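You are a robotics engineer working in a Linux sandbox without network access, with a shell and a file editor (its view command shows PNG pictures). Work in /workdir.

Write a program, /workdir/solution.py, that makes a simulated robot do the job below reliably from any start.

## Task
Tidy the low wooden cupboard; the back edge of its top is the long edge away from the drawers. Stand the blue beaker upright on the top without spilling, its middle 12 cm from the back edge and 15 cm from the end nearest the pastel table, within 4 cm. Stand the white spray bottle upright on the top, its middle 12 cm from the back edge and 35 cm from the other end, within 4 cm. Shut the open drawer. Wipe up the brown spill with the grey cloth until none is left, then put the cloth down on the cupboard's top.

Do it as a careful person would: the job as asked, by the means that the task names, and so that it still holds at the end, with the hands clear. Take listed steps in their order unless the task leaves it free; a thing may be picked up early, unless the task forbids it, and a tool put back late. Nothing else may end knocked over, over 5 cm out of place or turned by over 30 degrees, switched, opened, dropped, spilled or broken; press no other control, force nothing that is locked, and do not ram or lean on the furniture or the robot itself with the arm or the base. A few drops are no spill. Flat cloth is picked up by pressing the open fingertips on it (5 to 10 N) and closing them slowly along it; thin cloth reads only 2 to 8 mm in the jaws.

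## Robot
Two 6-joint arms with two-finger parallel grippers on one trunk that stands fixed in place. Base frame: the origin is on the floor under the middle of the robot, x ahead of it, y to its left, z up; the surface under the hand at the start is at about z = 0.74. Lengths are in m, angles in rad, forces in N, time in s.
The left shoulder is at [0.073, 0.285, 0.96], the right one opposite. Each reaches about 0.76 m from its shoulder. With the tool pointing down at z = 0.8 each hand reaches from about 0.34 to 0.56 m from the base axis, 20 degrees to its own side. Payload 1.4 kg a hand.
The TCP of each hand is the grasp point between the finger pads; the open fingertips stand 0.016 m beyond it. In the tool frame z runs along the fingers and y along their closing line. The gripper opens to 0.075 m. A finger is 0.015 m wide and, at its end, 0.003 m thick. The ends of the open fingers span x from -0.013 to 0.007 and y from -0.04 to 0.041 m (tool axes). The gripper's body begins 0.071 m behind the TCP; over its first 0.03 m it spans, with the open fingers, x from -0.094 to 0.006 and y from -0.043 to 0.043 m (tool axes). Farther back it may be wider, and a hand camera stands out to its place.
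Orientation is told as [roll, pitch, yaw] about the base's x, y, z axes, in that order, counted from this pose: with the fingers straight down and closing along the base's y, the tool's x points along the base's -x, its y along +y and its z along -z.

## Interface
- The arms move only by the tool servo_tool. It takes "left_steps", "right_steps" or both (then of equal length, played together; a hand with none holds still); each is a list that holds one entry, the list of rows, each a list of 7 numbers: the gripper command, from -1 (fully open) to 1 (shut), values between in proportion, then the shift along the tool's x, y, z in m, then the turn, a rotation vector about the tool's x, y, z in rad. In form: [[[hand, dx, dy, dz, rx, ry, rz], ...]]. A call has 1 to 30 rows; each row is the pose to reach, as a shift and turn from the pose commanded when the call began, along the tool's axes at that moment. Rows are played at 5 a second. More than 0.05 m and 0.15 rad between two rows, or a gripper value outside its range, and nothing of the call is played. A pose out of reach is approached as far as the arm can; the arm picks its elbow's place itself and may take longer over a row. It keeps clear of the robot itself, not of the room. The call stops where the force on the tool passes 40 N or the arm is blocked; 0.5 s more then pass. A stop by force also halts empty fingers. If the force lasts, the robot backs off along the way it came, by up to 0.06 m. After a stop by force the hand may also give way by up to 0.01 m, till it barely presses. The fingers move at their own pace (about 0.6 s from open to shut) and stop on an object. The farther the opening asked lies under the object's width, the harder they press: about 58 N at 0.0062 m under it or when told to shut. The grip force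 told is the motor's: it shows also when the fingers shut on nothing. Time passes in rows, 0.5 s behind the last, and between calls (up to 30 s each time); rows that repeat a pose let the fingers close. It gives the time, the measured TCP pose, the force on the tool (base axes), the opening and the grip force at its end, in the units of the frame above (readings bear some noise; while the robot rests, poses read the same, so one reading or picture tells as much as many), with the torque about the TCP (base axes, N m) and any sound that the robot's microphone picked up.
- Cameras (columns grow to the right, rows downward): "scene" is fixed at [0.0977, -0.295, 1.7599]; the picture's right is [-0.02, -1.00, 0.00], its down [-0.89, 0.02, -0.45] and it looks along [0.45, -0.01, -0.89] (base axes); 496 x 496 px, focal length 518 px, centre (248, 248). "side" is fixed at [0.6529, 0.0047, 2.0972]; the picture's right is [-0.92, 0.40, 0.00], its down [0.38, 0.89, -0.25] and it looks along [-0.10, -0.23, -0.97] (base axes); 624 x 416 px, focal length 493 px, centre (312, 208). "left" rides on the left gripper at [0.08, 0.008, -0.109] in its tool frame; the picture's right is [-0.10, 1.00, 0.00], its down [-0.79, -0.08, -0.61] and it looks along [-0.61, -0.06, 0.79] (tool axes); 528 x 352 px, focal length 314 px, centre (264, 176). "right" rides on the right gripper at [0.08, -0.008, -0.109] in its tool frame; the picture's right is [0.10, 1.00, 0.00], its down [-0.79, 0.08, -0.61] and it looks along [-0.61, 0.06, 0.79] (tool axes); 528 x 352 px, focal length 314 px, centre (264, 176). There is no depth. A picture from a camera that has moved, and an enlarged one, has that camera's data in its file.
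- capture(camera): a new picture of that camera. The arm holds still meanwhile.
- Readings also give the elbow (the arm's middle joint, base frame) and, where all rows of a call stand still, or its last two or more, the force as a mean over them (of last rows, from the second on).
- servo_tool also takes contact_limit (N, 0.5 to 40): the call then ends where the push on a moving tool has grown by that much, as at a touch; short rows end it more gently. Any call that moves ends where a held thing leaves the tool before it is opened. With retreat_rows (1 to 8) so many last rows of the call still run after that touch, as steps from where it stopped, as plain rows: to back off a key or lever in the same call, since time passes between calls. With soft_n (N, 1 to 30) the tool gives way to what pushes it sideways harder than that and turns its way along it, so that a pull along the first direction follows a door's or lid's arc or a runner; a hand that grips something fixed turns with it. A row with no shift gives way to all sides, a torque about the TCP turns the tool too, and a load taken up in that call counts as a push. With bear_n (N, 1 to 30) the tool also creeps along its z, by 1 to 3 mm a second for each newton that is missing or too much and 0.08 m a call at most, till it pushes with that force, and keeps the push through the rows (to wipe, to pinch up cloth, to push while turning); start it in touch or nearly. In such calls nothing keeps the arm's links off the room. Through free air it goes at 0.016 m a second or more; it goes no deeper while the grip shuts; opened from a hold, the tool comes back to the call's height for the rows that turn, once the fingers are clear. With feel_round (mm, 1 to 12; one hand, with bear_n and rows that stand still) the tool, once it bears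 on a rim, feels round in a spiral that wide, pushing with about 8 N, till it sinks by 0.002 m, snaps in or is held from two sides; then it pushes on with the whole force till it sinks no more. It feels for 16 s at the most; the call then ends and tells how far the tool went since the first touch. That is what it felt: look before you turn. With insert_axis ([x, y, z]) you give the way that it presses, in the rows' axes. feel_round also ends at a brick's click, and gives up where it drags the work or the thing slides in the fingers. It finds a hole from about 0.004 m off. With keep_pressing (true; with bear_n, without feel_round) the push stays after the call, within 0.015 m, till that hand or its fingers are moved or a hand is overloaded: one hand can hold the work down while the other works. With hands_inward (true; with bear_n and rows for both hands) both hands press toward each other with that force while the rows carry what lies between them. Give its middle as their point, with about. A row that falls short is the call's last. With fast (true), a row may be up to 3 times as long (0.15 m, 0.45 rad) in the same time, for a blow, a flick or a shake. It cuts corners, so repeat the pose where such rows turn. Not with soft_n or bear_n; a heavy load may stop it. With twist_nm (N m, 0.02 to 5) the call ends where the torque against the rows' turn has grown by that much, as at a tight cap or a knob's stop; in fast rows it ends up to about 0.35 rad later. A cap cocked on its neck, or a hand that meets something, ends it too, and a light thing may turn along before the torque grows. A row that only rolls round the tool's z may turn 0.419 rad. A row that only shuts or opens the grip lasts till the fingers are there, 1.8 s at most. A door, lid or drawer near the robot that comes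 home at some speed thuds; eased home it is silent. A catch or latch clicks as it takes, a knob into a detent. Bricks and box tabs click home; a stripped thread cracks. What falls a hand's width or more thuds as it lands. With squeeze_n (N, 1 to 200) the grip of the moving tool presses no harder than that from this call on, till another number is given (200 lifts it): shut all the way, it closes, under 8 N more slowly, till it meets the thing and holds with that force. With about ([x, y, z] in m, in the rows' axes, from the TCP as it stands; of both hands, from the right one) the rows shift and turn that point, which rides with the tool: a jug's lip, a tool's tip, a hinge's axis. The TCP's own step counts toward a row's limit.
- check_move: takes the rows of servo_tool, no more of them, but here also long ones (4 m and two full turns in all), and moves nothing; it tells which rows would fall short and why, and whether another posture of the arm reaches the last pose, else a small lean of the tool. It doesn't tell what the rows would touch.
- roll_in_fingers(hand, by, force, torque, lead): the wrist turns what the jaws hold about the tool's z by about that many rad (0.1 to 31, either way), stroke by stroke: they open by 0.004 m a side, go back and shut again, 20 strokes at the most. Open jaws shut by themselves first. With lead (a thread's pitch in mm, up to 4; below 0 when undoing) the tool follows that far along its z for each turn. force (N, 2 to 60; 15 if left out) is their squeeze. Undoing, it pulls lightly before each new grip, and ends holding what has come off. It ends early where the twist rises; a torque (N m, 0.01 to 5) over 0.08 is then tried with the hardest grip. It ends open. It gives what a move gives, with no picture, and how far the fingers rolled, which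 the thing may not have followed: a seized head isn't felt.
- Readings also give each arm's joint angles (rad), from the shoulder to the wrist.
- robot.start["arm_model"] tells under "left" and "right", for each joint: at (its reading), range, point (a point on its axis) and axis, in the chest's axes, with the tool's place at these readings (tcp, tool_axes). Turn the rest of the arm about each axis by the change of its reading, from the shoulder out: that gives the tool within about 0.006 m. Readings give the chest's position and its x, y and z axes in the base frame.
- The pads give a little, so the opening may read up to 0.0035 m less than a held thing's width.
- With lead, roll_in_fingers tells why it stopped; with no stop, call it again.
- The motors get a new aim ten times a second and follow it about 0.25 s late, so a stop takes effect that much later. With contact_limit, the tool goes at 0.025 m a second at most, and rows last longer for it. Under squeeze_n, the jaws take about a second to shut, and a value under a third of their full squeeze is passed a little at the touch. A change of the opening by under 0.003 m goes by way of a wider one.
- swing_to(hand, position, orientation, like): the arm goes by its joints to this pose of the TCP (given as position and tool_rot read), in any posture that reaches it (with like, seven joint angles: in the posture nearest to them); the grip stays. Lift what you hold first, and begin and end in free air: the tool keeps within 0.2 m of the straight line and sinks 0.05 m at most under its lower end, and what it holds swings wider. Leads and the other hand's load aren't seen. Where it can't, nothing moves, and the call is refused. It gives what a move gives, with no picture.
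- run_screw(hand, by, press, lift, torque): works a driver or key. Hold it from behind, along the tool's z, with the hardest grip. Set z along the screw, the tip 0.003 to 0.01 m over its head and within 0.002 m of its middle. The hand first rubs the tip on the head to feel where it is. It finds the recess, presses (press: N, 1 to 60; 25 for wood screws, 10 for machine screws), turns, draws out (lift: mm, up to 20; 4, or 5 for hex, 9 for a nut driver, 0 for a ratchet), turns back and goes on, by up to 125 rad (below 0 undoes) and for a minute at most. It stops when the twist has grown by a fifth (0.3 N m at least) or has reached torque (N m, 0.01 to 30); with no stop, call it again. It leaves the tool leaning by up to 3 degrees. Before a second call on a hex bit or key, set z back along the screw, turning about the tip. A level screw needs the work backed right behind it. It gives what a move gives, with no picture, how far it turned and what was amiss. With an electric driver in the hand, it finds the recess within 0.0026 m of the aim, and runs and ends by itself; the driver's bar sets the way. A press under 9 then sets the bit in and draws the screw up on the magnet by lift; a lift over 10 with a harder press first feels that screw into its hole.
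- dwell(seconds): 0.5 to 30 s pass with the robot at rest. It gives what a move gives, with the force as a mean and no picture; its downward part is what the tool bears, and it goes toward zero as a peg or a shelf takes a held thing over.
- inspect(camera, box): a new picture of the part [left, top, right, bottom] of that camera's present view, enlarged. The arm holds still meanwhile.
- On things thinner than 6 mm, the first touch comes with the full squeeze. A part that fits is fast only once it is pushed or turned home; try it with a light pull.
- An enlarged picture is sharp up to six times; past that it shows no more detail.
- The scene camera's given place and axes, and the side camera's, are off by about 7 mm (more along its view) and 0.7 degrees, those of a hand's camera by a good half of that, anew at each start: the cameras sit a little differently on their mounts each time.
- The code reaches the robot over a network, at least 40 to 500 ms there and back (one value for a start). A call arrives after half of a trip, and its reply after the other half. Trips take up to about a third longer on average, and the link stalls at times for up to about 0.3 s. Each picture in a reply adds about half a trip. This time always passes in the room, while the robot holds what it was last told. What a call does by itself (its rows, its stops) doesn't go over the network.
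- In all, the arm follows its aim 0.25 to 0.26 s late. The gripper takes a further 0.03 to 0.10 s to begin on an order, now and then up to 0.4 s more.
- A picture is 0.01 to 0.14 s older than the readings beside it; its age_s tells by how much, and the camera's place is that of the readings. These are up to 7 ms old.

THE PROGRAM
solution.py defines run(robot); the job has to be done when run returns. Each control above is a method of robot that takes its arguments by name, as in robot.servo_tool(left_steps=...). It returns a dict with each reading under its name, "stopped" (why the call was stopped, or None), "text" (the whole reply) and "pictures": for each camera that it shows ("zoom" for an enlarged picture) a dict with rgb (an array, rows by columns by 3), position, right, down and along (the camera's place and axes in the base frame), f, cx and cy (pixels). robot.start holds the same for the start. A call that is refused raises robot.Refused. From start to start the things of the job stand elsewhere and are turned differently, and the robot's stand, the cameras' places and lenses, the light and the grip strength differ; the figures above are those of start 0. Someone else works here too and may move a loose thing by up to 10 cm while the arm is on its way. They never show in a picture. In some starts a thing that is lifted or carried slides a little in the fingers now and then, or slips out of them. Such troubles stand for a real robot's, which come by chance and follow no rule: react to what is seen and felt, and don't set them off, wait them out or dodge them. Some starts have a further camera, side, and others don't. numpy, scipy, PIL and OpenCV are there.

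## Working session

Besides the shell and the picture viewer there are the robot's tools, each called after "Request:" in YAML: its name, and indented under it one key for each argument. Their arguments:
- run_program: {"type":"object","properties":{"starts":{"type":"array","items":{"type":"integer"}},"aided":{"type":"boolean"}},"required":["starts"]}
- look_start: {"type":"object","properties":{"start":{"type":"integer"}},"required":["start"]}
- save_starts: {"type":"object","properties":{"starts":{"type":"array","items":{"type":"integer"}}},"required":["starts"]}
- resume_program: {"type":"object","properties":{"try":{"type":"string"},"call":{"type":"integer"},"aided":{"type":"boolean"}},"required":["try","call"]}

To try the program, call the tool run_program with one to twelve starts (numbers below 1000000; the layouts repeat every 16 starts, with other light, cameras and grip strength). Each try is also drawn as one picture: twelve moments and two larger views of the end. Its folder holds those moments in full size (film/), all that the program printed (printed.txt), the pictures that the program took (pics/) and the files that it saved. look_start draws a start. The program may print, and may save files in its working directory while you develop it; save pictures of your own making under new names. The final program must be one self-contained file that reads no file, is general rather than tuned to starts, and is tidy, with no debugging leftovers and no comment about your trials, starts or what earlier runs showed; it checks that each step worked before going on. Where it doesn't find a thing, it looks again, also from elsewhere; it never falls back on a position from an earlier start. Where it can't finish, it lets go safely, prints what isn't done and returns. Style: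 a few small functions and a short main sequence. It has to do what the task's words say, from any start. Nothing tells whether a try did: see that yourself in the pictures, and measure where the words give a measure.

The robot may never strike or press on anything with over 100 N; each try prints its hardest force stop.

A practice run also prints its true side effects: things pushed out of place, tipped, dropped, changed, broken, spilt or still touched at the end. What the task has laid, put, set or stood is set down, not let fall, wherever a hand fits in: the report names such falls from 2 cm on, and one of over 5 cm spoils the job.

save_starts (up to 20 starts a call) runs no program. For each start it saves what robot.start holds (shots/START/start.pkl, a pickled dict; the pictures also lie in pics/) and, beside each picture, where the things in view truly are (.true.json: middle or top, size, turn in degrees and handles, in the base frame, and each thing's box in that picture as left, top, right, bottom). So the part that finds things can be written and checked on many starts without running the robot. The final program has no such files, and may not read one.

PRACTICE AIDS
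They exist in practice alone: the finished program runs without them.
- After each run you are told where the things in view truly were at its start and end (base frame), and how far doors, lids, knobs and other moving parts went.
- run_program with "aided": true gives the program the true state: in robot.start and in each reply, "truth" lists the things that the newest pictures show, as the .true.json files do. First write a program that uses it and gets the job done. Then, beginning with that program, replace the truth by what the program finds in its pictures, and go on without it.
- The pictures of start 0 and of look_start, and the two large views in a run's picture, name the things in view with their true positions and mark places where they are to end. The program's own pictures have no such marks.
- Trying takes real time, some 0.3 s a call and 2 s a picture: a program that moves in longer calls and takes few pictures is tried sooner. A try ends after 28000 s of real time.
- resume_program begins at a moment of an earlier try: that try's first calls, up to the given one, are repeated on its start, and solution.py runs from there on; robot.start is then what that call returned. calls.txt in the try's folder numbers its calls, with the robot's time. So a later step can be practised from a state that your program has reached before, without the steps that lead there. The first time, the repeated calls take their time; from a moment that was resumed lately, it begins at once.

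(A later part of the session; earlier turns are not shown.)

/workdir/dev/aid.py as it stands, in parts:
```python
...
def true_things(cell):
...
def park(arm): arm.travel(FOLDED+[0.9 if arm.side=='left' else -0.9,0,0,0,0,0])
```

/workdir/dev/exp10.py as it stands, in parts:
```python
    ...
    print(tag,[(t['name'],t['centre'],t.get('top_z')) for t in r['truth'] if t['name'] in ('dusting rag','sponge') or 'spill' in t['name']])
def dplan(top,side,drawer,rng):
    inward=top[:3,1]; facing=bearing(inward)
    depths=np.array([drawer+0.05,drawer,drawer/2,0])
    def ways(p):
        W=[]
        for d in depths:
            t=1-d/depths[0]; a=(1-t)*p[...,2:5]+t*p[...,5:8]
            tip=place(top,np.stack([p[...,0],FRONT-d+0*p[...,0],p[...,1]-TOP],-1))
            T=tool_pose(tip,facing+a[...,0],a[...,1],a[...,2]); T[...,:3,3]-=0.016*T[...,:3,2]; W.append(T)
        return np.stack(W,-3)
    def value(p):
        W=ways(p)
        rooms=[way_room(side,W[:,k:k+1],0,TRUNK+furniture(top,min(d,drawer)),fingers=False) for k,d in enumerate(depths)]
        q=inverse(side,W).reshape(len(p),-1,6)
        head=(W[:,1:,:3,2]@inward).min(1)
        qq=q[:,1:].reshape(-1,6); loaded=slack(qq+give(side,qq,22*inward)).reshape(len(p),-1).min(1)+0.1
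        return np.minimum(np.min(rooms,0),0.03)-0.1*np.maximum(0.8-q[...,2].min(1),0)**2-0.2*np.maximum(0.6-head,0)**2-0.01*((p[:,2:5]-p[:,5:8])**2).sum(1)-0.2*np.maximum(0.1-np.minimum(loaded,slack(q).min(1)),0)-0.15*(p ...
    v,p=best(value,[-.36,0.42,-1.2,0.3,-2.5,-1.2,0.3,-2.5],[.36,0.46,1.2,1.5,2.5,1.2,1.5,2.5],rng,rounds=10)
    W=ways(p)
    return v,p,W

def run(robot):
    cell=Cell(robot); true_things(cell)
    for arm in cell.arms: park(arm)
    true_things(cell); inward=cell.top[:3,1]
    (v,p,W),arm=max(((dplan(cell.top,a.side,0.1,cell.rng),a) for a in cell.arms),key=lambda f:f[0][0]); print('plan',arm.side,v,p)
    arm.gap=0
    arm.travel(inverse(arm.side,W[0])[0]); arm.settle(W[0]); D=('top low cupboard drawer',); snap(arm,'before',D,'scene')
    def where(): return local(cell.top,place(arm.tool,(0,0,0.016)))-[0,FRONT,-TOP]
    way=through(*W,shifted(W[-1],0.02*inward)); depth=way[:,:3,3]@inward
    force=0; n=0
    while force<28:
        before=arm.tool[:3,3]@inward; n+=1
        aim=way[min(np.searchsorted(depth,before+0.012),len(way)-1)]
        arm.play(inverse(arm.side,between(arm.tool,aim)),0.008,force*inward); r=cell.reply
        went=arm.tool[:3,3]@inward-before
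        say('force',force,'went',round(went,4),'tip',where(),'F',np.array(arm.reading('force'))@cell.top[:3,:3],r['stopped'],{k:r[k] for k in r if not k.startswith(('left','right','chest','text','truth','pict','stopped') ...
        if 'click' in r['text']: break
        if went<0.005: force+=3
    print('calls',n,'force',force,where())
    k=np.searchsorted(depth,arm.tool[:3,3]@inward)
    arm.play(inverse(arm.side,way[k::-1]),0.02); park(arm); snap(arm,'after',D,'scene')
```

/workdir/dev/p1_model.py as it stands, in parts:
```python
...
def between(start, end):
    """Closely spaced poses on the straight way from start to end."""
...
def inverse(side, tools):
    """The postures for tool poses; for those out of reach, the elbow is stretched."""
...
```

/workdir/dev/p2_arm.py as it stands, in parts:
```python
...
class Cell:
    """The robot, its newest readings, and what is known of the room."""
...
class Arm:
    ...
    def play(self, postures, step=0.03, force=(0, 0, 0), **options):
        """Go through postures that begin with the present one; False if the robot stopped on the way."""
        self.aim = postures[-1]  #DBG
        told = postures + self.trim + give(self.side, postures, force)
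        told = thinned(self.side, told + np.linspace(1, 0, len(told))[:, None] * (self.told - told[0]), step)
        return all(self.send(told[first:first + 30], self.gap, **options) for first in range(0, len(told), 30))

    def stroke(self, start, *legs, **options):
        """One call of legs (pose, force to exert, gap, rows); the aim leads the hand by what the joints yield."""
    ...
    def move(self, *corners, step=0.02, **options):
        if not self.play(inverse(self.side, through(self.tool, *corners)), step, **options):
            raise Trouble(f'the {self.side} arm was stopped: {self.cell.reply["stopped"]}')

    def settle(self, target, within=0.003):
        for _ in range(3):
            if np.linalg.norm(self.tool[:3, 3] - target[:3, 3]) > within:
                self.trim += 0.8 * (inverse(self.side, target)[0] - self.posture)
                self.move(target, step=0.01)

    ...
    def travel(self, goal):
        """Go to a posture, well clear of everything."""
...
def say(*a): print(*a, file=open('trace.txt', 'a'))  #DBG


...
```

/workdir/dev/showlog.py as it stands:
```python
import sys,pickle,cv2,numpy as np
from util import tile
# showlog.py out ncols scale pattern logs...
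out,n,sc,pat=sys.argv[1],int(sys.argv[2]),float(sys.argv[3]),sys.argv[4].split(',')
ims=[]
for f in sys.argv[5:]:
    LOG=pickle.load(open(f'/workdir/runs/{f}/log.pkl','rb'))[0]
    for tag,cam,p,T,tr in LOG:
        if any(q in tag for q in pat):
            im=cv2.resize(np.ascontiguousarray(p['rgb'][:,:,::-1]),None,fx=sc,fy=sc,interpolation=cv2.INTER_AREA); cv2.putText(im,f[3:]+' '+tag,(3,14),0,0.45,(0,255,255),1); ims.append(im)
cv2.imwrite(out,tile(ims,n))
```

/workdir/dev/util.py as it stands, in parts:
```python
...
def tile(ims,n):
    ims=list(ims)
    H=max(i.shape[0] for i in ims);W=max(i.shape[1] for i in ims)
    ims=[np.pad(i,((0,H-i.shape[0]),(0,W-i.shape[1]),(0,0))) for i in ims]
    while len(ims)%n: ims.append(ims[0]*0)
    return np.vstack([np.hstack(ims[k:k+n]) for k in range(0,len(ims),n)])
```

```bash
cd /workdir/runs; grep -A40 '^before' 026_start0/trace.txt | cut -c1-260 | head -32; grep '^force' 026_start4/trace.txt | cut -c1-200 | tail -12
```

```text
before [('top low cupboard drawer', [0.371, -0.23, 0.355], None, 0.1)]
    l 2 t 23.0 [0.3712, 0.0475, 0.4718] err [ 2. -0.  3.] F [0.5, 0.6, 1.5] gap 0.0 q [-0.67  1.76  1.77 -1.09 -0.29  1.51] lag [ 3. -7.  8. -8.  2. -4.]   
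force 0 went 0.0169 tip [-0.1923 -0.1329  0.4601] F [-0.7778 -0.0707  1.5   ] None {'time': 23.0}
    l 2 t 24.1 [0.3838, 0.036, 0.4732] err [ 4. -1.  5.] F [0.4, 0.2, 1.7] gap 0.0 q [-0.67  1.76  1.71 -1.06 -0.29  1.51] lag [  4.  -8.   6. -12.   2.  -1.]   
force 0 went 0.017 tip [-0.193  -0.1156  0.4618] F [-0.4243  0.1414  1.7   ] None {'time': 24.1}
    l 3 t 25.4 [0.396, 0.0253, 0.4708] err [3. 2. 2.] F [-1.1, 2.7, 5.6] gap 0.0 q [-0.67  1.77  1.64 -0.99 -0.3   1.51] lag [  6. -13.  10.  11.   4.   4.]   
force 0 went 0.0162 tip [-0.194  -0.0994  0.4594] F [-1.1314 -2.687   5.6   ] None {'time': 25.4}
    l 2 t 26.8 [0.3921, 0.0283, 0.462] err [-12.  16.  -6.] F [-0.7, -0.2, -0.9] gap 0.0 q [-0.67  1.78  1.62 -0.93 -0.3   1.51] lag [  9. -13.  48.  26.   5.   4.]  stopped in row 2 (left hand): the force on the tool passed its limit at 40 N (the readings are
force 0 went -0.0049 tip [-0.1932 -0.1048  0.4501] F [ 0.6364 -0.3536 -0.9   ] stopped in row 2 (left hand): the force on the tool passed its limit at 40 N (the readings are from after the stop); the commanded pose is now the measured one {'time': 26.8, 'stops
    l 7 t 28.8 [0.3971, 0.0228, 0.4669] err [-4.  7. -1.] F [-4.9, 6.0, 5.8] gap 0.0 q [-0.67  1.78  1.61 -0.96 -0.31  1.51] lag [ 9. 10. 44. 60.  6. -4.]   ['stops so far: 1, the hardest at 40 N']
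force 3 went 0.0074 tip [-0.1929 -0.097   0.4554] F [-0.7778 -7.7075  5.8   ] None {'time': 28.8, 'stops so far': '1, the hardest at 40 N'}
    l 1 t 29.7 [0.397, 0.0228, 0.4649] err [-7. 10. -3.] F [-6.8, 8.0, 9.8] gap 0.0 q [-0.67  1.78  1.6  -0.95 -0.3   1.51] lag [ 7. 10. 48. 66.  9. -6.]   ['stops so far: 1, the hardest at 40 N']
force 3 went -0.0001 tip [-0.1928 -0.0972  0.4533] F [ -0.8485 -10.4652   9.8   ] None {'time': 29.7, 'stops so far': '1, the hardest at 40 N'}
    l 5 t 31.3 [0.3985, 0.022, 0.4647] err [-6.  9. -4.] F [-8.4, 6.6, 4.1] gap 0.0 q [-0.67  1.78  1.6  -0.96 -0.3   1.51] lag [  9.  34.  60. 111.  13. -16.]   ['stops so far: 1, the hardest at 40 N']
force 6 went 0.0016 tip [-0.1933 -0.0954  0.4532] F [  1.2728 -10.6066   4.1   ] None {'time': 31.3, 'stops so far': '1, the hardest at 40 N'}
    l 5 t 33.1 [0.4, 0.0204, 0.4654] err [-7. 10. -3.] F [-12.5, 13.7, 14.8] gap 0.0 q [-0.67  1.78  1.59 -0.96 -0.3   1.51] lag [ 11.  49.  85. 156.  18. -25.]   ['stops so far: 1, the hardest at 40 N']
force 9 went 0.0022 tip [-0.1933 -0.0932  0.454 ] F [ -0.8485 -18.5262  14.8   ] None {'time': 33.1, 'stops so far': '1, the hardest at 40 N'}
    l 5 t 35.3 [0.3986, 0.0228, 0.4606] err [-8. 13. -8.] F [-0.6, -0.1, -0.6] gap 0.0 q [-0.67  1.79  1.58 -0.93 -0.3   1.5 ] lag [ 12.  72.  91. 241.  27. -42.]  stopped in row 5 (left hand): the arm was blocked (hand on something outside); the commanded pos
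force 12 went -0.0027 tip [-0.194  -0.0961  0.4489] F [ 0.495  -0.3536 -0.6   ] stopped in row 5 (left hand): the arm was blocked (hand on something outside); the commanded pose is now the measured one {'time': 35.3, 'stops so far': '2, the hardest at 40 N'}
    l 23 t 41.0 [0.3993, 0.0233, 0.4595] err [-8. 13. -9.] F [-0.4, 1.3, 0.7] gap 0.0 q [-0.67  1.78  1.57 -0.9  -0.29  1.51] lag [ 12.  85. 100. 327.  40. -48.]  stopped in row 23 (left hand): the arm was blocked (hand on something outside); the commanded pos
force 15 went 0.0001 tip [-0.195  -0.0962  0.4476] F [-0.6364 -1.2021  0.7   ] stopped in row 23 (left hand): the arm was blocked (hand on something outside); the commanded pose is now the measured one {'time': 41.0, 'stops so far': '3, the hardest at 40 N'}
    l 27 t 47.6 [0.4005, 0.0232, 0.4605] err [-6. 13. -8.] F [-0.1, -1.0, -0.1] gap 0.0 q [-0.67  1.78  1.57 -0.88 -0.28  1.51] lag [ 13.  94. 114. 397.  48. -56.]  stopped in row 27 (left hand): the arm was blocked (hand on something outside); the commanded p
force 18 went 0.0009 tip [-0.1958 -0.0954  0.4485] F [ 0.7778  0.6364 -0.1   ] stopped in row 27 (left hand): the arm was blocked (hand on something outside); the commanded pose is now the measured one {'time': 47.6, 'stops so far': '4, the hardest at 40 N'}
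    l 30 t 54.8 [0.4017, 0.0239, 0.4609] err [-5. 14. -7.] F [0.9, -0.9, -1.0] gap 0.0 q [-0.67  1.78  1.57 -0.88 -0.28  1.51] lag [ 14. 109. 128. 435.  60. -66.]  stopped in row 30 (left hand): the arm was blocked (hand on something outside); the commanded po
force 21 went 0.0004 tip [-0.1973 -0.095   0.4489] F [ 0.      1.2728 -1.    ] stopped in row 30 (left hand): the arm was blocked (hand on something outside); the commanded pose is now the measured one {'time': 54.8, 'stops so far': '5, the hardest at 40 N'}
    l 30 t 61.9 [0.4011, 0.0249, 0.4611] err [-6. 15. -7.] F [0.9, -0.3, 1.9] gap 0.0 q [-0.67  1.77  1.58 -0.87 -0.27  1.51] lag [ 14. 105. 131. 445.  60. -66.]  stopped in row 30 (left hand): the arm was blocked (hand on something outside); the commanded pos
force 24 went -0.0011 tip [-0.1976 -0.0963  0.449 ] F [-0.4243  0.8485  1.9   ] stopped in row 30 (left hand): the arm was blocked (hand on something outside); the commanded pose is now the measured one {'time': 61.9, 'stops so far': '6, the hardest at 40 N'}
    l 30 t 69.1 [0.4031, 0.0252, 0.4648] err [-4. 15. -3.] F [0.6, -0.2, -0.8] gap 0.0 q [-0.67  1.76  1.59 -0.89 -0.27  1.51] lag [ 16. 102. 140. 418.  57. -67.]  stopped in row 30 (left hand): the arm was blocked (hand on something outside); the commanded po
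force 27 went 0.0012 tip [-0.1993 -0.0949  0.4528] F [-0.2828  0.5657 -0.8   ] stopped in row 30 (left hand): the arm was blocked (hand on something outside); the commanded pose is now the measured one {'time': 69.1, 'stops so far': '7, the hardest at 40 N'}
    l 3 t 70.4 [0.3685, 0.0511, 0.4777] err [10. -7.  9.] F [0.2, -0.5, 0.6] gap 0.0 q [-0.66  1.77  1.8  -1.18 -0.29  1.53] lag [  6.   5.  -8. -61.  -6.   9.]   ['stops so far: 7, the hardest at 40 N']
    l 30 t 77.1 [0.2956, 0.4401, 0.8956] err [  78.  -59. -252.] F [1.2, -0.5, -1.1] gap 0.0 q [ 0.41 -0.17  2.35  0.59  0.02  0.85] lag [ 90. -39.  91. -82. -83.  90.]   ['stops so far: 7, the hardest at 40 N']
    l 15 t 80.8 [0.1996, 0.5201, 1.128] err [-18.  21. -19.] F [1.2, -1.2, -3.9] gap 0.0 q [ 1.17 -0.74  2.08  0.69 -0.28  0.08] lag [ 273.    5.   79.  -62. -283.   77.]   ['stops so far: 7, the hardest at 40 N']
force 3 went 0.0015 tip [-0.1305 -0.1009  0.4412] F [ 0.6 -7.  -1.4] None {'time': 29.7}
force 6 went 0.0013 tip [-0.1303 -0.0996  0.4412] F [  0.4 -11.7  -3.5] None {'time': 31.0}
force 9 went 0.0011 tip [-0.13   -0.0985  0.4411] F [  1.9 -13.7  -3. ] None {'time': 32.2}
force 12 went 0.0013 tip [-0.1295 -0.0971  0.4411] F [  4.8 -11.7   4. ] None {'time': 33.5}
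force 15 went 0.0054 tip [-0.1275 -0.0916  0.4407] F [  0.7 -18.2  -3.6] None {'time': 34.8}
force 15 went 0.0064 tip [-0.1272 -0.085   0.4408] F [  2.  -15.7   1. ] None {'time': 35.7}
force 15 went 0.0062 tip [-0.1287 -0.0787  0.4413] F [  5.5 -14.1   3.5] None {'time': 36.6}
force 15 went 0.0028 tip [-0.1284 -0.0758  0.4409] F [  3.7 -13.2   4.5] None {'time': 37.5}
force 18 went 0.0204 tip [-0.1272 -0.0547  0.441 ] F [  2.8 -12.4   2. ] None {'time': 38.8}
force 18 went 0.0198 tip [-0.1263 -0.0343  0.441 ] F [  1.4 -13.2   1.4] None {'time': 39.9}
force 18 went 0.0186 tip [-0.127  -0.0152  0.4411] F [  1.6 -13.5   0.6] None {'time': 41.0}
force 18 went 0.0184 tip [-0.1266  0.0037  0.4411] F [  2.2 -17.    1.5] None {'time': 42.2, 'heard': 'click'}
```

```bash
cd /workdir/runs; ls 026_start0/film; python -c "
import cv2,glob,sys
sys.path.insert(0,'../dev')
from util import tile
f=sorted(glob.glob('026_start0/film/*.png'))
ims=[cv2.imread(x) for x in f]; print([i.shape for i in ims])
cv2.imwrite('../dev/v.png',tile([ims[k] for k in (4,8)],2))"
```

```text
00_0s.png
01_0s.png
02_9s.png
03_19s.png
04_22s.png
05_35s.png
06_41s.png
07_55s.png
08_62s.png
09_69s.png
10_81s.png
11_81s.png
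[(400, 640, 3), (400, 640, 3), (400, 640, 3), (400, 640, 3), (400, 640, 3), (400, 640, 3), (400, 640, 3), (400, 640, 3), (400, 640, 3), (400, 640, 3), (400, 640, 3), (400, 640, 3)]
```

View /workdir/dev/v.png

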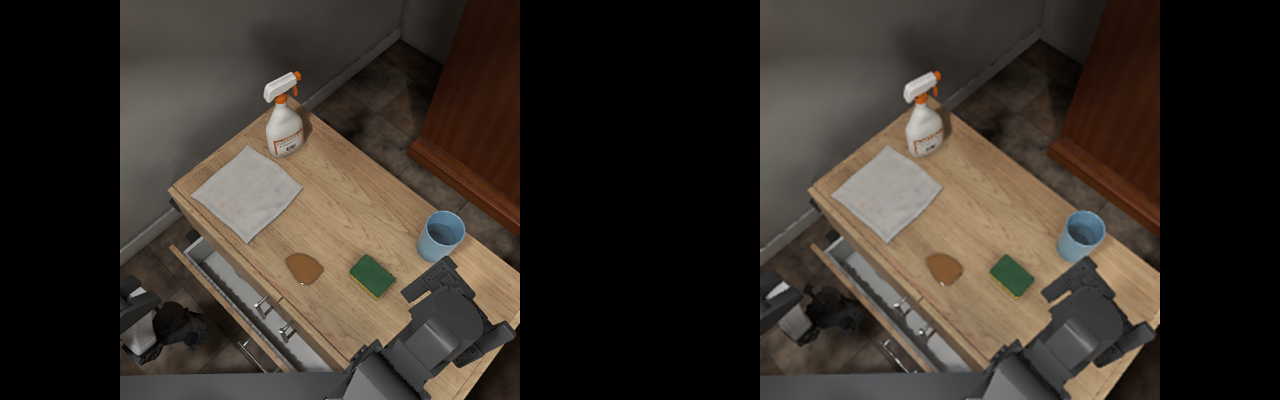

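```bash
cd /workdir/dev; python - <<'E'
s=open('/workdir/dev/exp10.py').read()
s=s[:s.index('def run(robot)')].replace("def dplan(top,side,drawer,rng):","def dplan(top,side,drawer,rng,u0,u1):").replace("[-.36,0.42","[u0,0.42").replace("[.36,0.46","[u1,0.46")
s+='''
def run(robot):
    cell=Cell(robot); true_things(cell)
    for arm in cell.arms: park(arm)
    inward=cell.top[:3,1]; D=('top low cupboard drawer',)
    for arm,u0,u1 in ((cell.arms[0],-0.2,-0.19),(cell.arms[0],-0.11,-0.05),(cell.arms[1],-0.36,0.36)):
        true_things(cell); d0=cell.drawer
        v,p,W=dplan(cell.top,arm.side,cell.drawer,cell.rng,u0,u1); say('plan',arm.side,v,p)
        if v<-0.02: continue
        arm.gap=0; arm.told=arm.posture
        arm.travel(inverse(arm.side,W[0])[0]); arm.settle(W[0])
        arm.move(W[1],step=0.008)
        for f in (8,12,16,20,24):
            T=arm.tool; F=f*inward
            if np.abs(arm.told-arm.posture).max()>0.04: arm.play(inverse(arm.side,between(T,T)),0.02)
            arm.stroke(T,(T,F,0,14),(T,F,0,4))
            say('f',f,'mean',np.array(cell.reply.get(arm.side+'_mean force',[0,0,0]))@cell.top[:3,:3],cell.reply['stopped']); true_things(cell); say('drawer',cell.drawer)
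            if cell.drawer<d0-0.015: break
        arm.play(inverse(arm.side,between(arm.tool,W[0])),0.02); arm.told=arm.posture; park(arm)
'''
open('/workdir/dev/exp11.py','w').write(s)
E
cat p1_model.py p2_arm.py aid.py exp11.py > ../solution.py; python fake.py 0; grep plan trace.txt | tail -3; rm trace.txt
```

```text
0 7.5 s rows 629 
plan left 0.024135589855031173 [-0.1947  0.46   -0.1229  0.7588  1.3075 -0.2401  0.8734  1.285 ]
plan left 0.01908230963773616 [-0.109   0.46   -0.2052  0.8015 -1.4781 -0.0296  0.7632 -1.6245]
plan right 0.020545277419972283 [-0.1362  0.4521  0.6182  0.5925 -0.533   0.4479  0.9547 -0.8595]
```

Request:
run_program:
  starts: [0]
  aided: true

```text
start 0: the program ran to its end; ended at 164 s after 63 calls; force stops 0; side effects: none; picture: runs/027_start0/film.png
truly, at the start (base frame, m): water beaker middle [0.464, -0.585, 0.805], turned 99.0 degrees; low cupboard top top [0.506, -0.364, 0.74], turned -135.0 degrees; cleaning spray middle [0.787, -0.207, 0.875], turned 121.0 degrees; top low cupboard drawer middle [0.371, -0.23, 0.355], slid to 0.1 (shut 0.0, open 0.365); dusting rag middle [0.637, -0.102, 0.743]; sponge middle [0.385, -0.421, 0.756]; left low cupboard door middle [0.496, -0.039, 0.61], turned to 0.0 degrees (shut 0.0, open 108.0); right low cupboard door middle [0.181, -0.355, 0.61], turned to 0.0 degrees (shut 0.0, open 108.0)
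truly, at the end (base frame, m): water beaker middle [0.464, -0.585, 0.805], turned 99.0 degrees; low cupboard top top [0.506, -0.364, 0.74], turned -135.0 degrees; cleaning spray middle [0.787, -0.207, 0.875], turned 121.0 degrees; top low cupboard drawer middle [0.398, -0.257, 0.355], slid to 0.0619 (shut 0.0, open 0.365); dusting rag middle [0.637, -0.102, 0.743]; sponge middle [0.385, -0.421, 0.756]
truly, parts that move: top low cupboard drawer slides from 0 (shut) to 365 (open) mm: 100 at the start, 61.9 to 100 on the way, 61.9 at the end; left low cupboard door turns from 0 (shut) to 108 (open) degrees: 0 at the start, 0 to 0 on the way, 0 at the end; right low cupboard door turns from 0 (shut) to 108 (open) degrees: 0 at the start, 0 to 0 on the way, 0 at the end; pedal bin lid turns from 0 (shut) to 94 (open) degrees: -0 at the start, -0 to -0 on the way, -0 at the end
```

```bash
cd /workdir/runs; grep -E '^(plan|f |drawer)' 027_start0/trace.txt | cut -c1-130
```

```text
plan left 0.024135589855031173 [-0.1947  0.46   -0.1229  0.7588  1.3075 -0.2401  0.8734  1.285 ]
f 8 mean [ 0.3748 -7.6014  0.88  ] None
drawer 0.0999
f 12 mean [-0.5091 -8.3156 -4.99  ] stopped in row 18 (left hand): the arm was blocked (hand on something outside); the commanded 
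drawer 0.0998
f 16 mean [ -1.8738 -13.8381  -2.04  ] stopped in row 18 (left hand): the arm was blocked (hand on something outside); the command
drawer 0.0997
f 20 mean [ -1.294  -13.5552  -8.63  ] stopped in row 18 (left hand): the arm was blocked (hand on something outside); the command
drawer 0.0995
f 24 mean [0. 0. 0.] stopped in row 15 (left hand): the arm was blocked (hand on something outside); the commanded pose is now the
drawer 0.0989
plan left 0.018993616469978956 [-0.11    0.4592 -0.1169  0.7511 -1.3706  0.0403  0.768  -1.5195]
f 8 mean [-0.8768 -9.5177  2.97  ] None
drawer 0.0985
f 12 mean [ -0.7142 -10.4723  -0.23  ] stopped in row 18 (left hand): the arm was blocked (hand on something outside); the command
drawer 0.0984
f 16 mean [ -0.3606 -12.4239  -4.64  ] stopped in row 18 (left hand): the arm was blocked (hand on something outside); the command
drawer 0.0982
f 20 mean [  0.0636 -14.8422  -4.38  ] stopped in row 18 (left hand): the arm was blocked (hand on something outside); the command
drawer 0.0977
f 24 mean [  0.2758 -14.3189 -11.07  ] stopped in row 18 (left hand): the arm was blocked (hand on something outside); the command
drawer 0.0944
plan right 0.02027758099822158 [-0.1482  0.4539  0.6423  0.5934 -0.6803  0.4248  0.934  -0.8835]
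f 8 mean [ 2.284  -6.5125  4.78  ] None
drawer 0.0943
f 12 mean [  0.8344 -11.0026   1.9   ] None
drawer 0.0942
f 16 mean [  3.3022 -14.7007   4.36  ] None
drawer 0.0938
f 20 mean [ -1.6122 -16.2493  -0.09  ] None
drawer 0.084
f 24 mean [ -2.7789 -15.8604  -2.63  ] None
drawer 0.0619
```

```bash
cd /workdir/dev; python showlog.py v.png 4 0.9 'beaker far,beaker near,beaker mid,beaker at,bottle far,bottle near,bottle mid,bottle at' 010_start0 010_start1 010_start10
```

```text
(no output)
```

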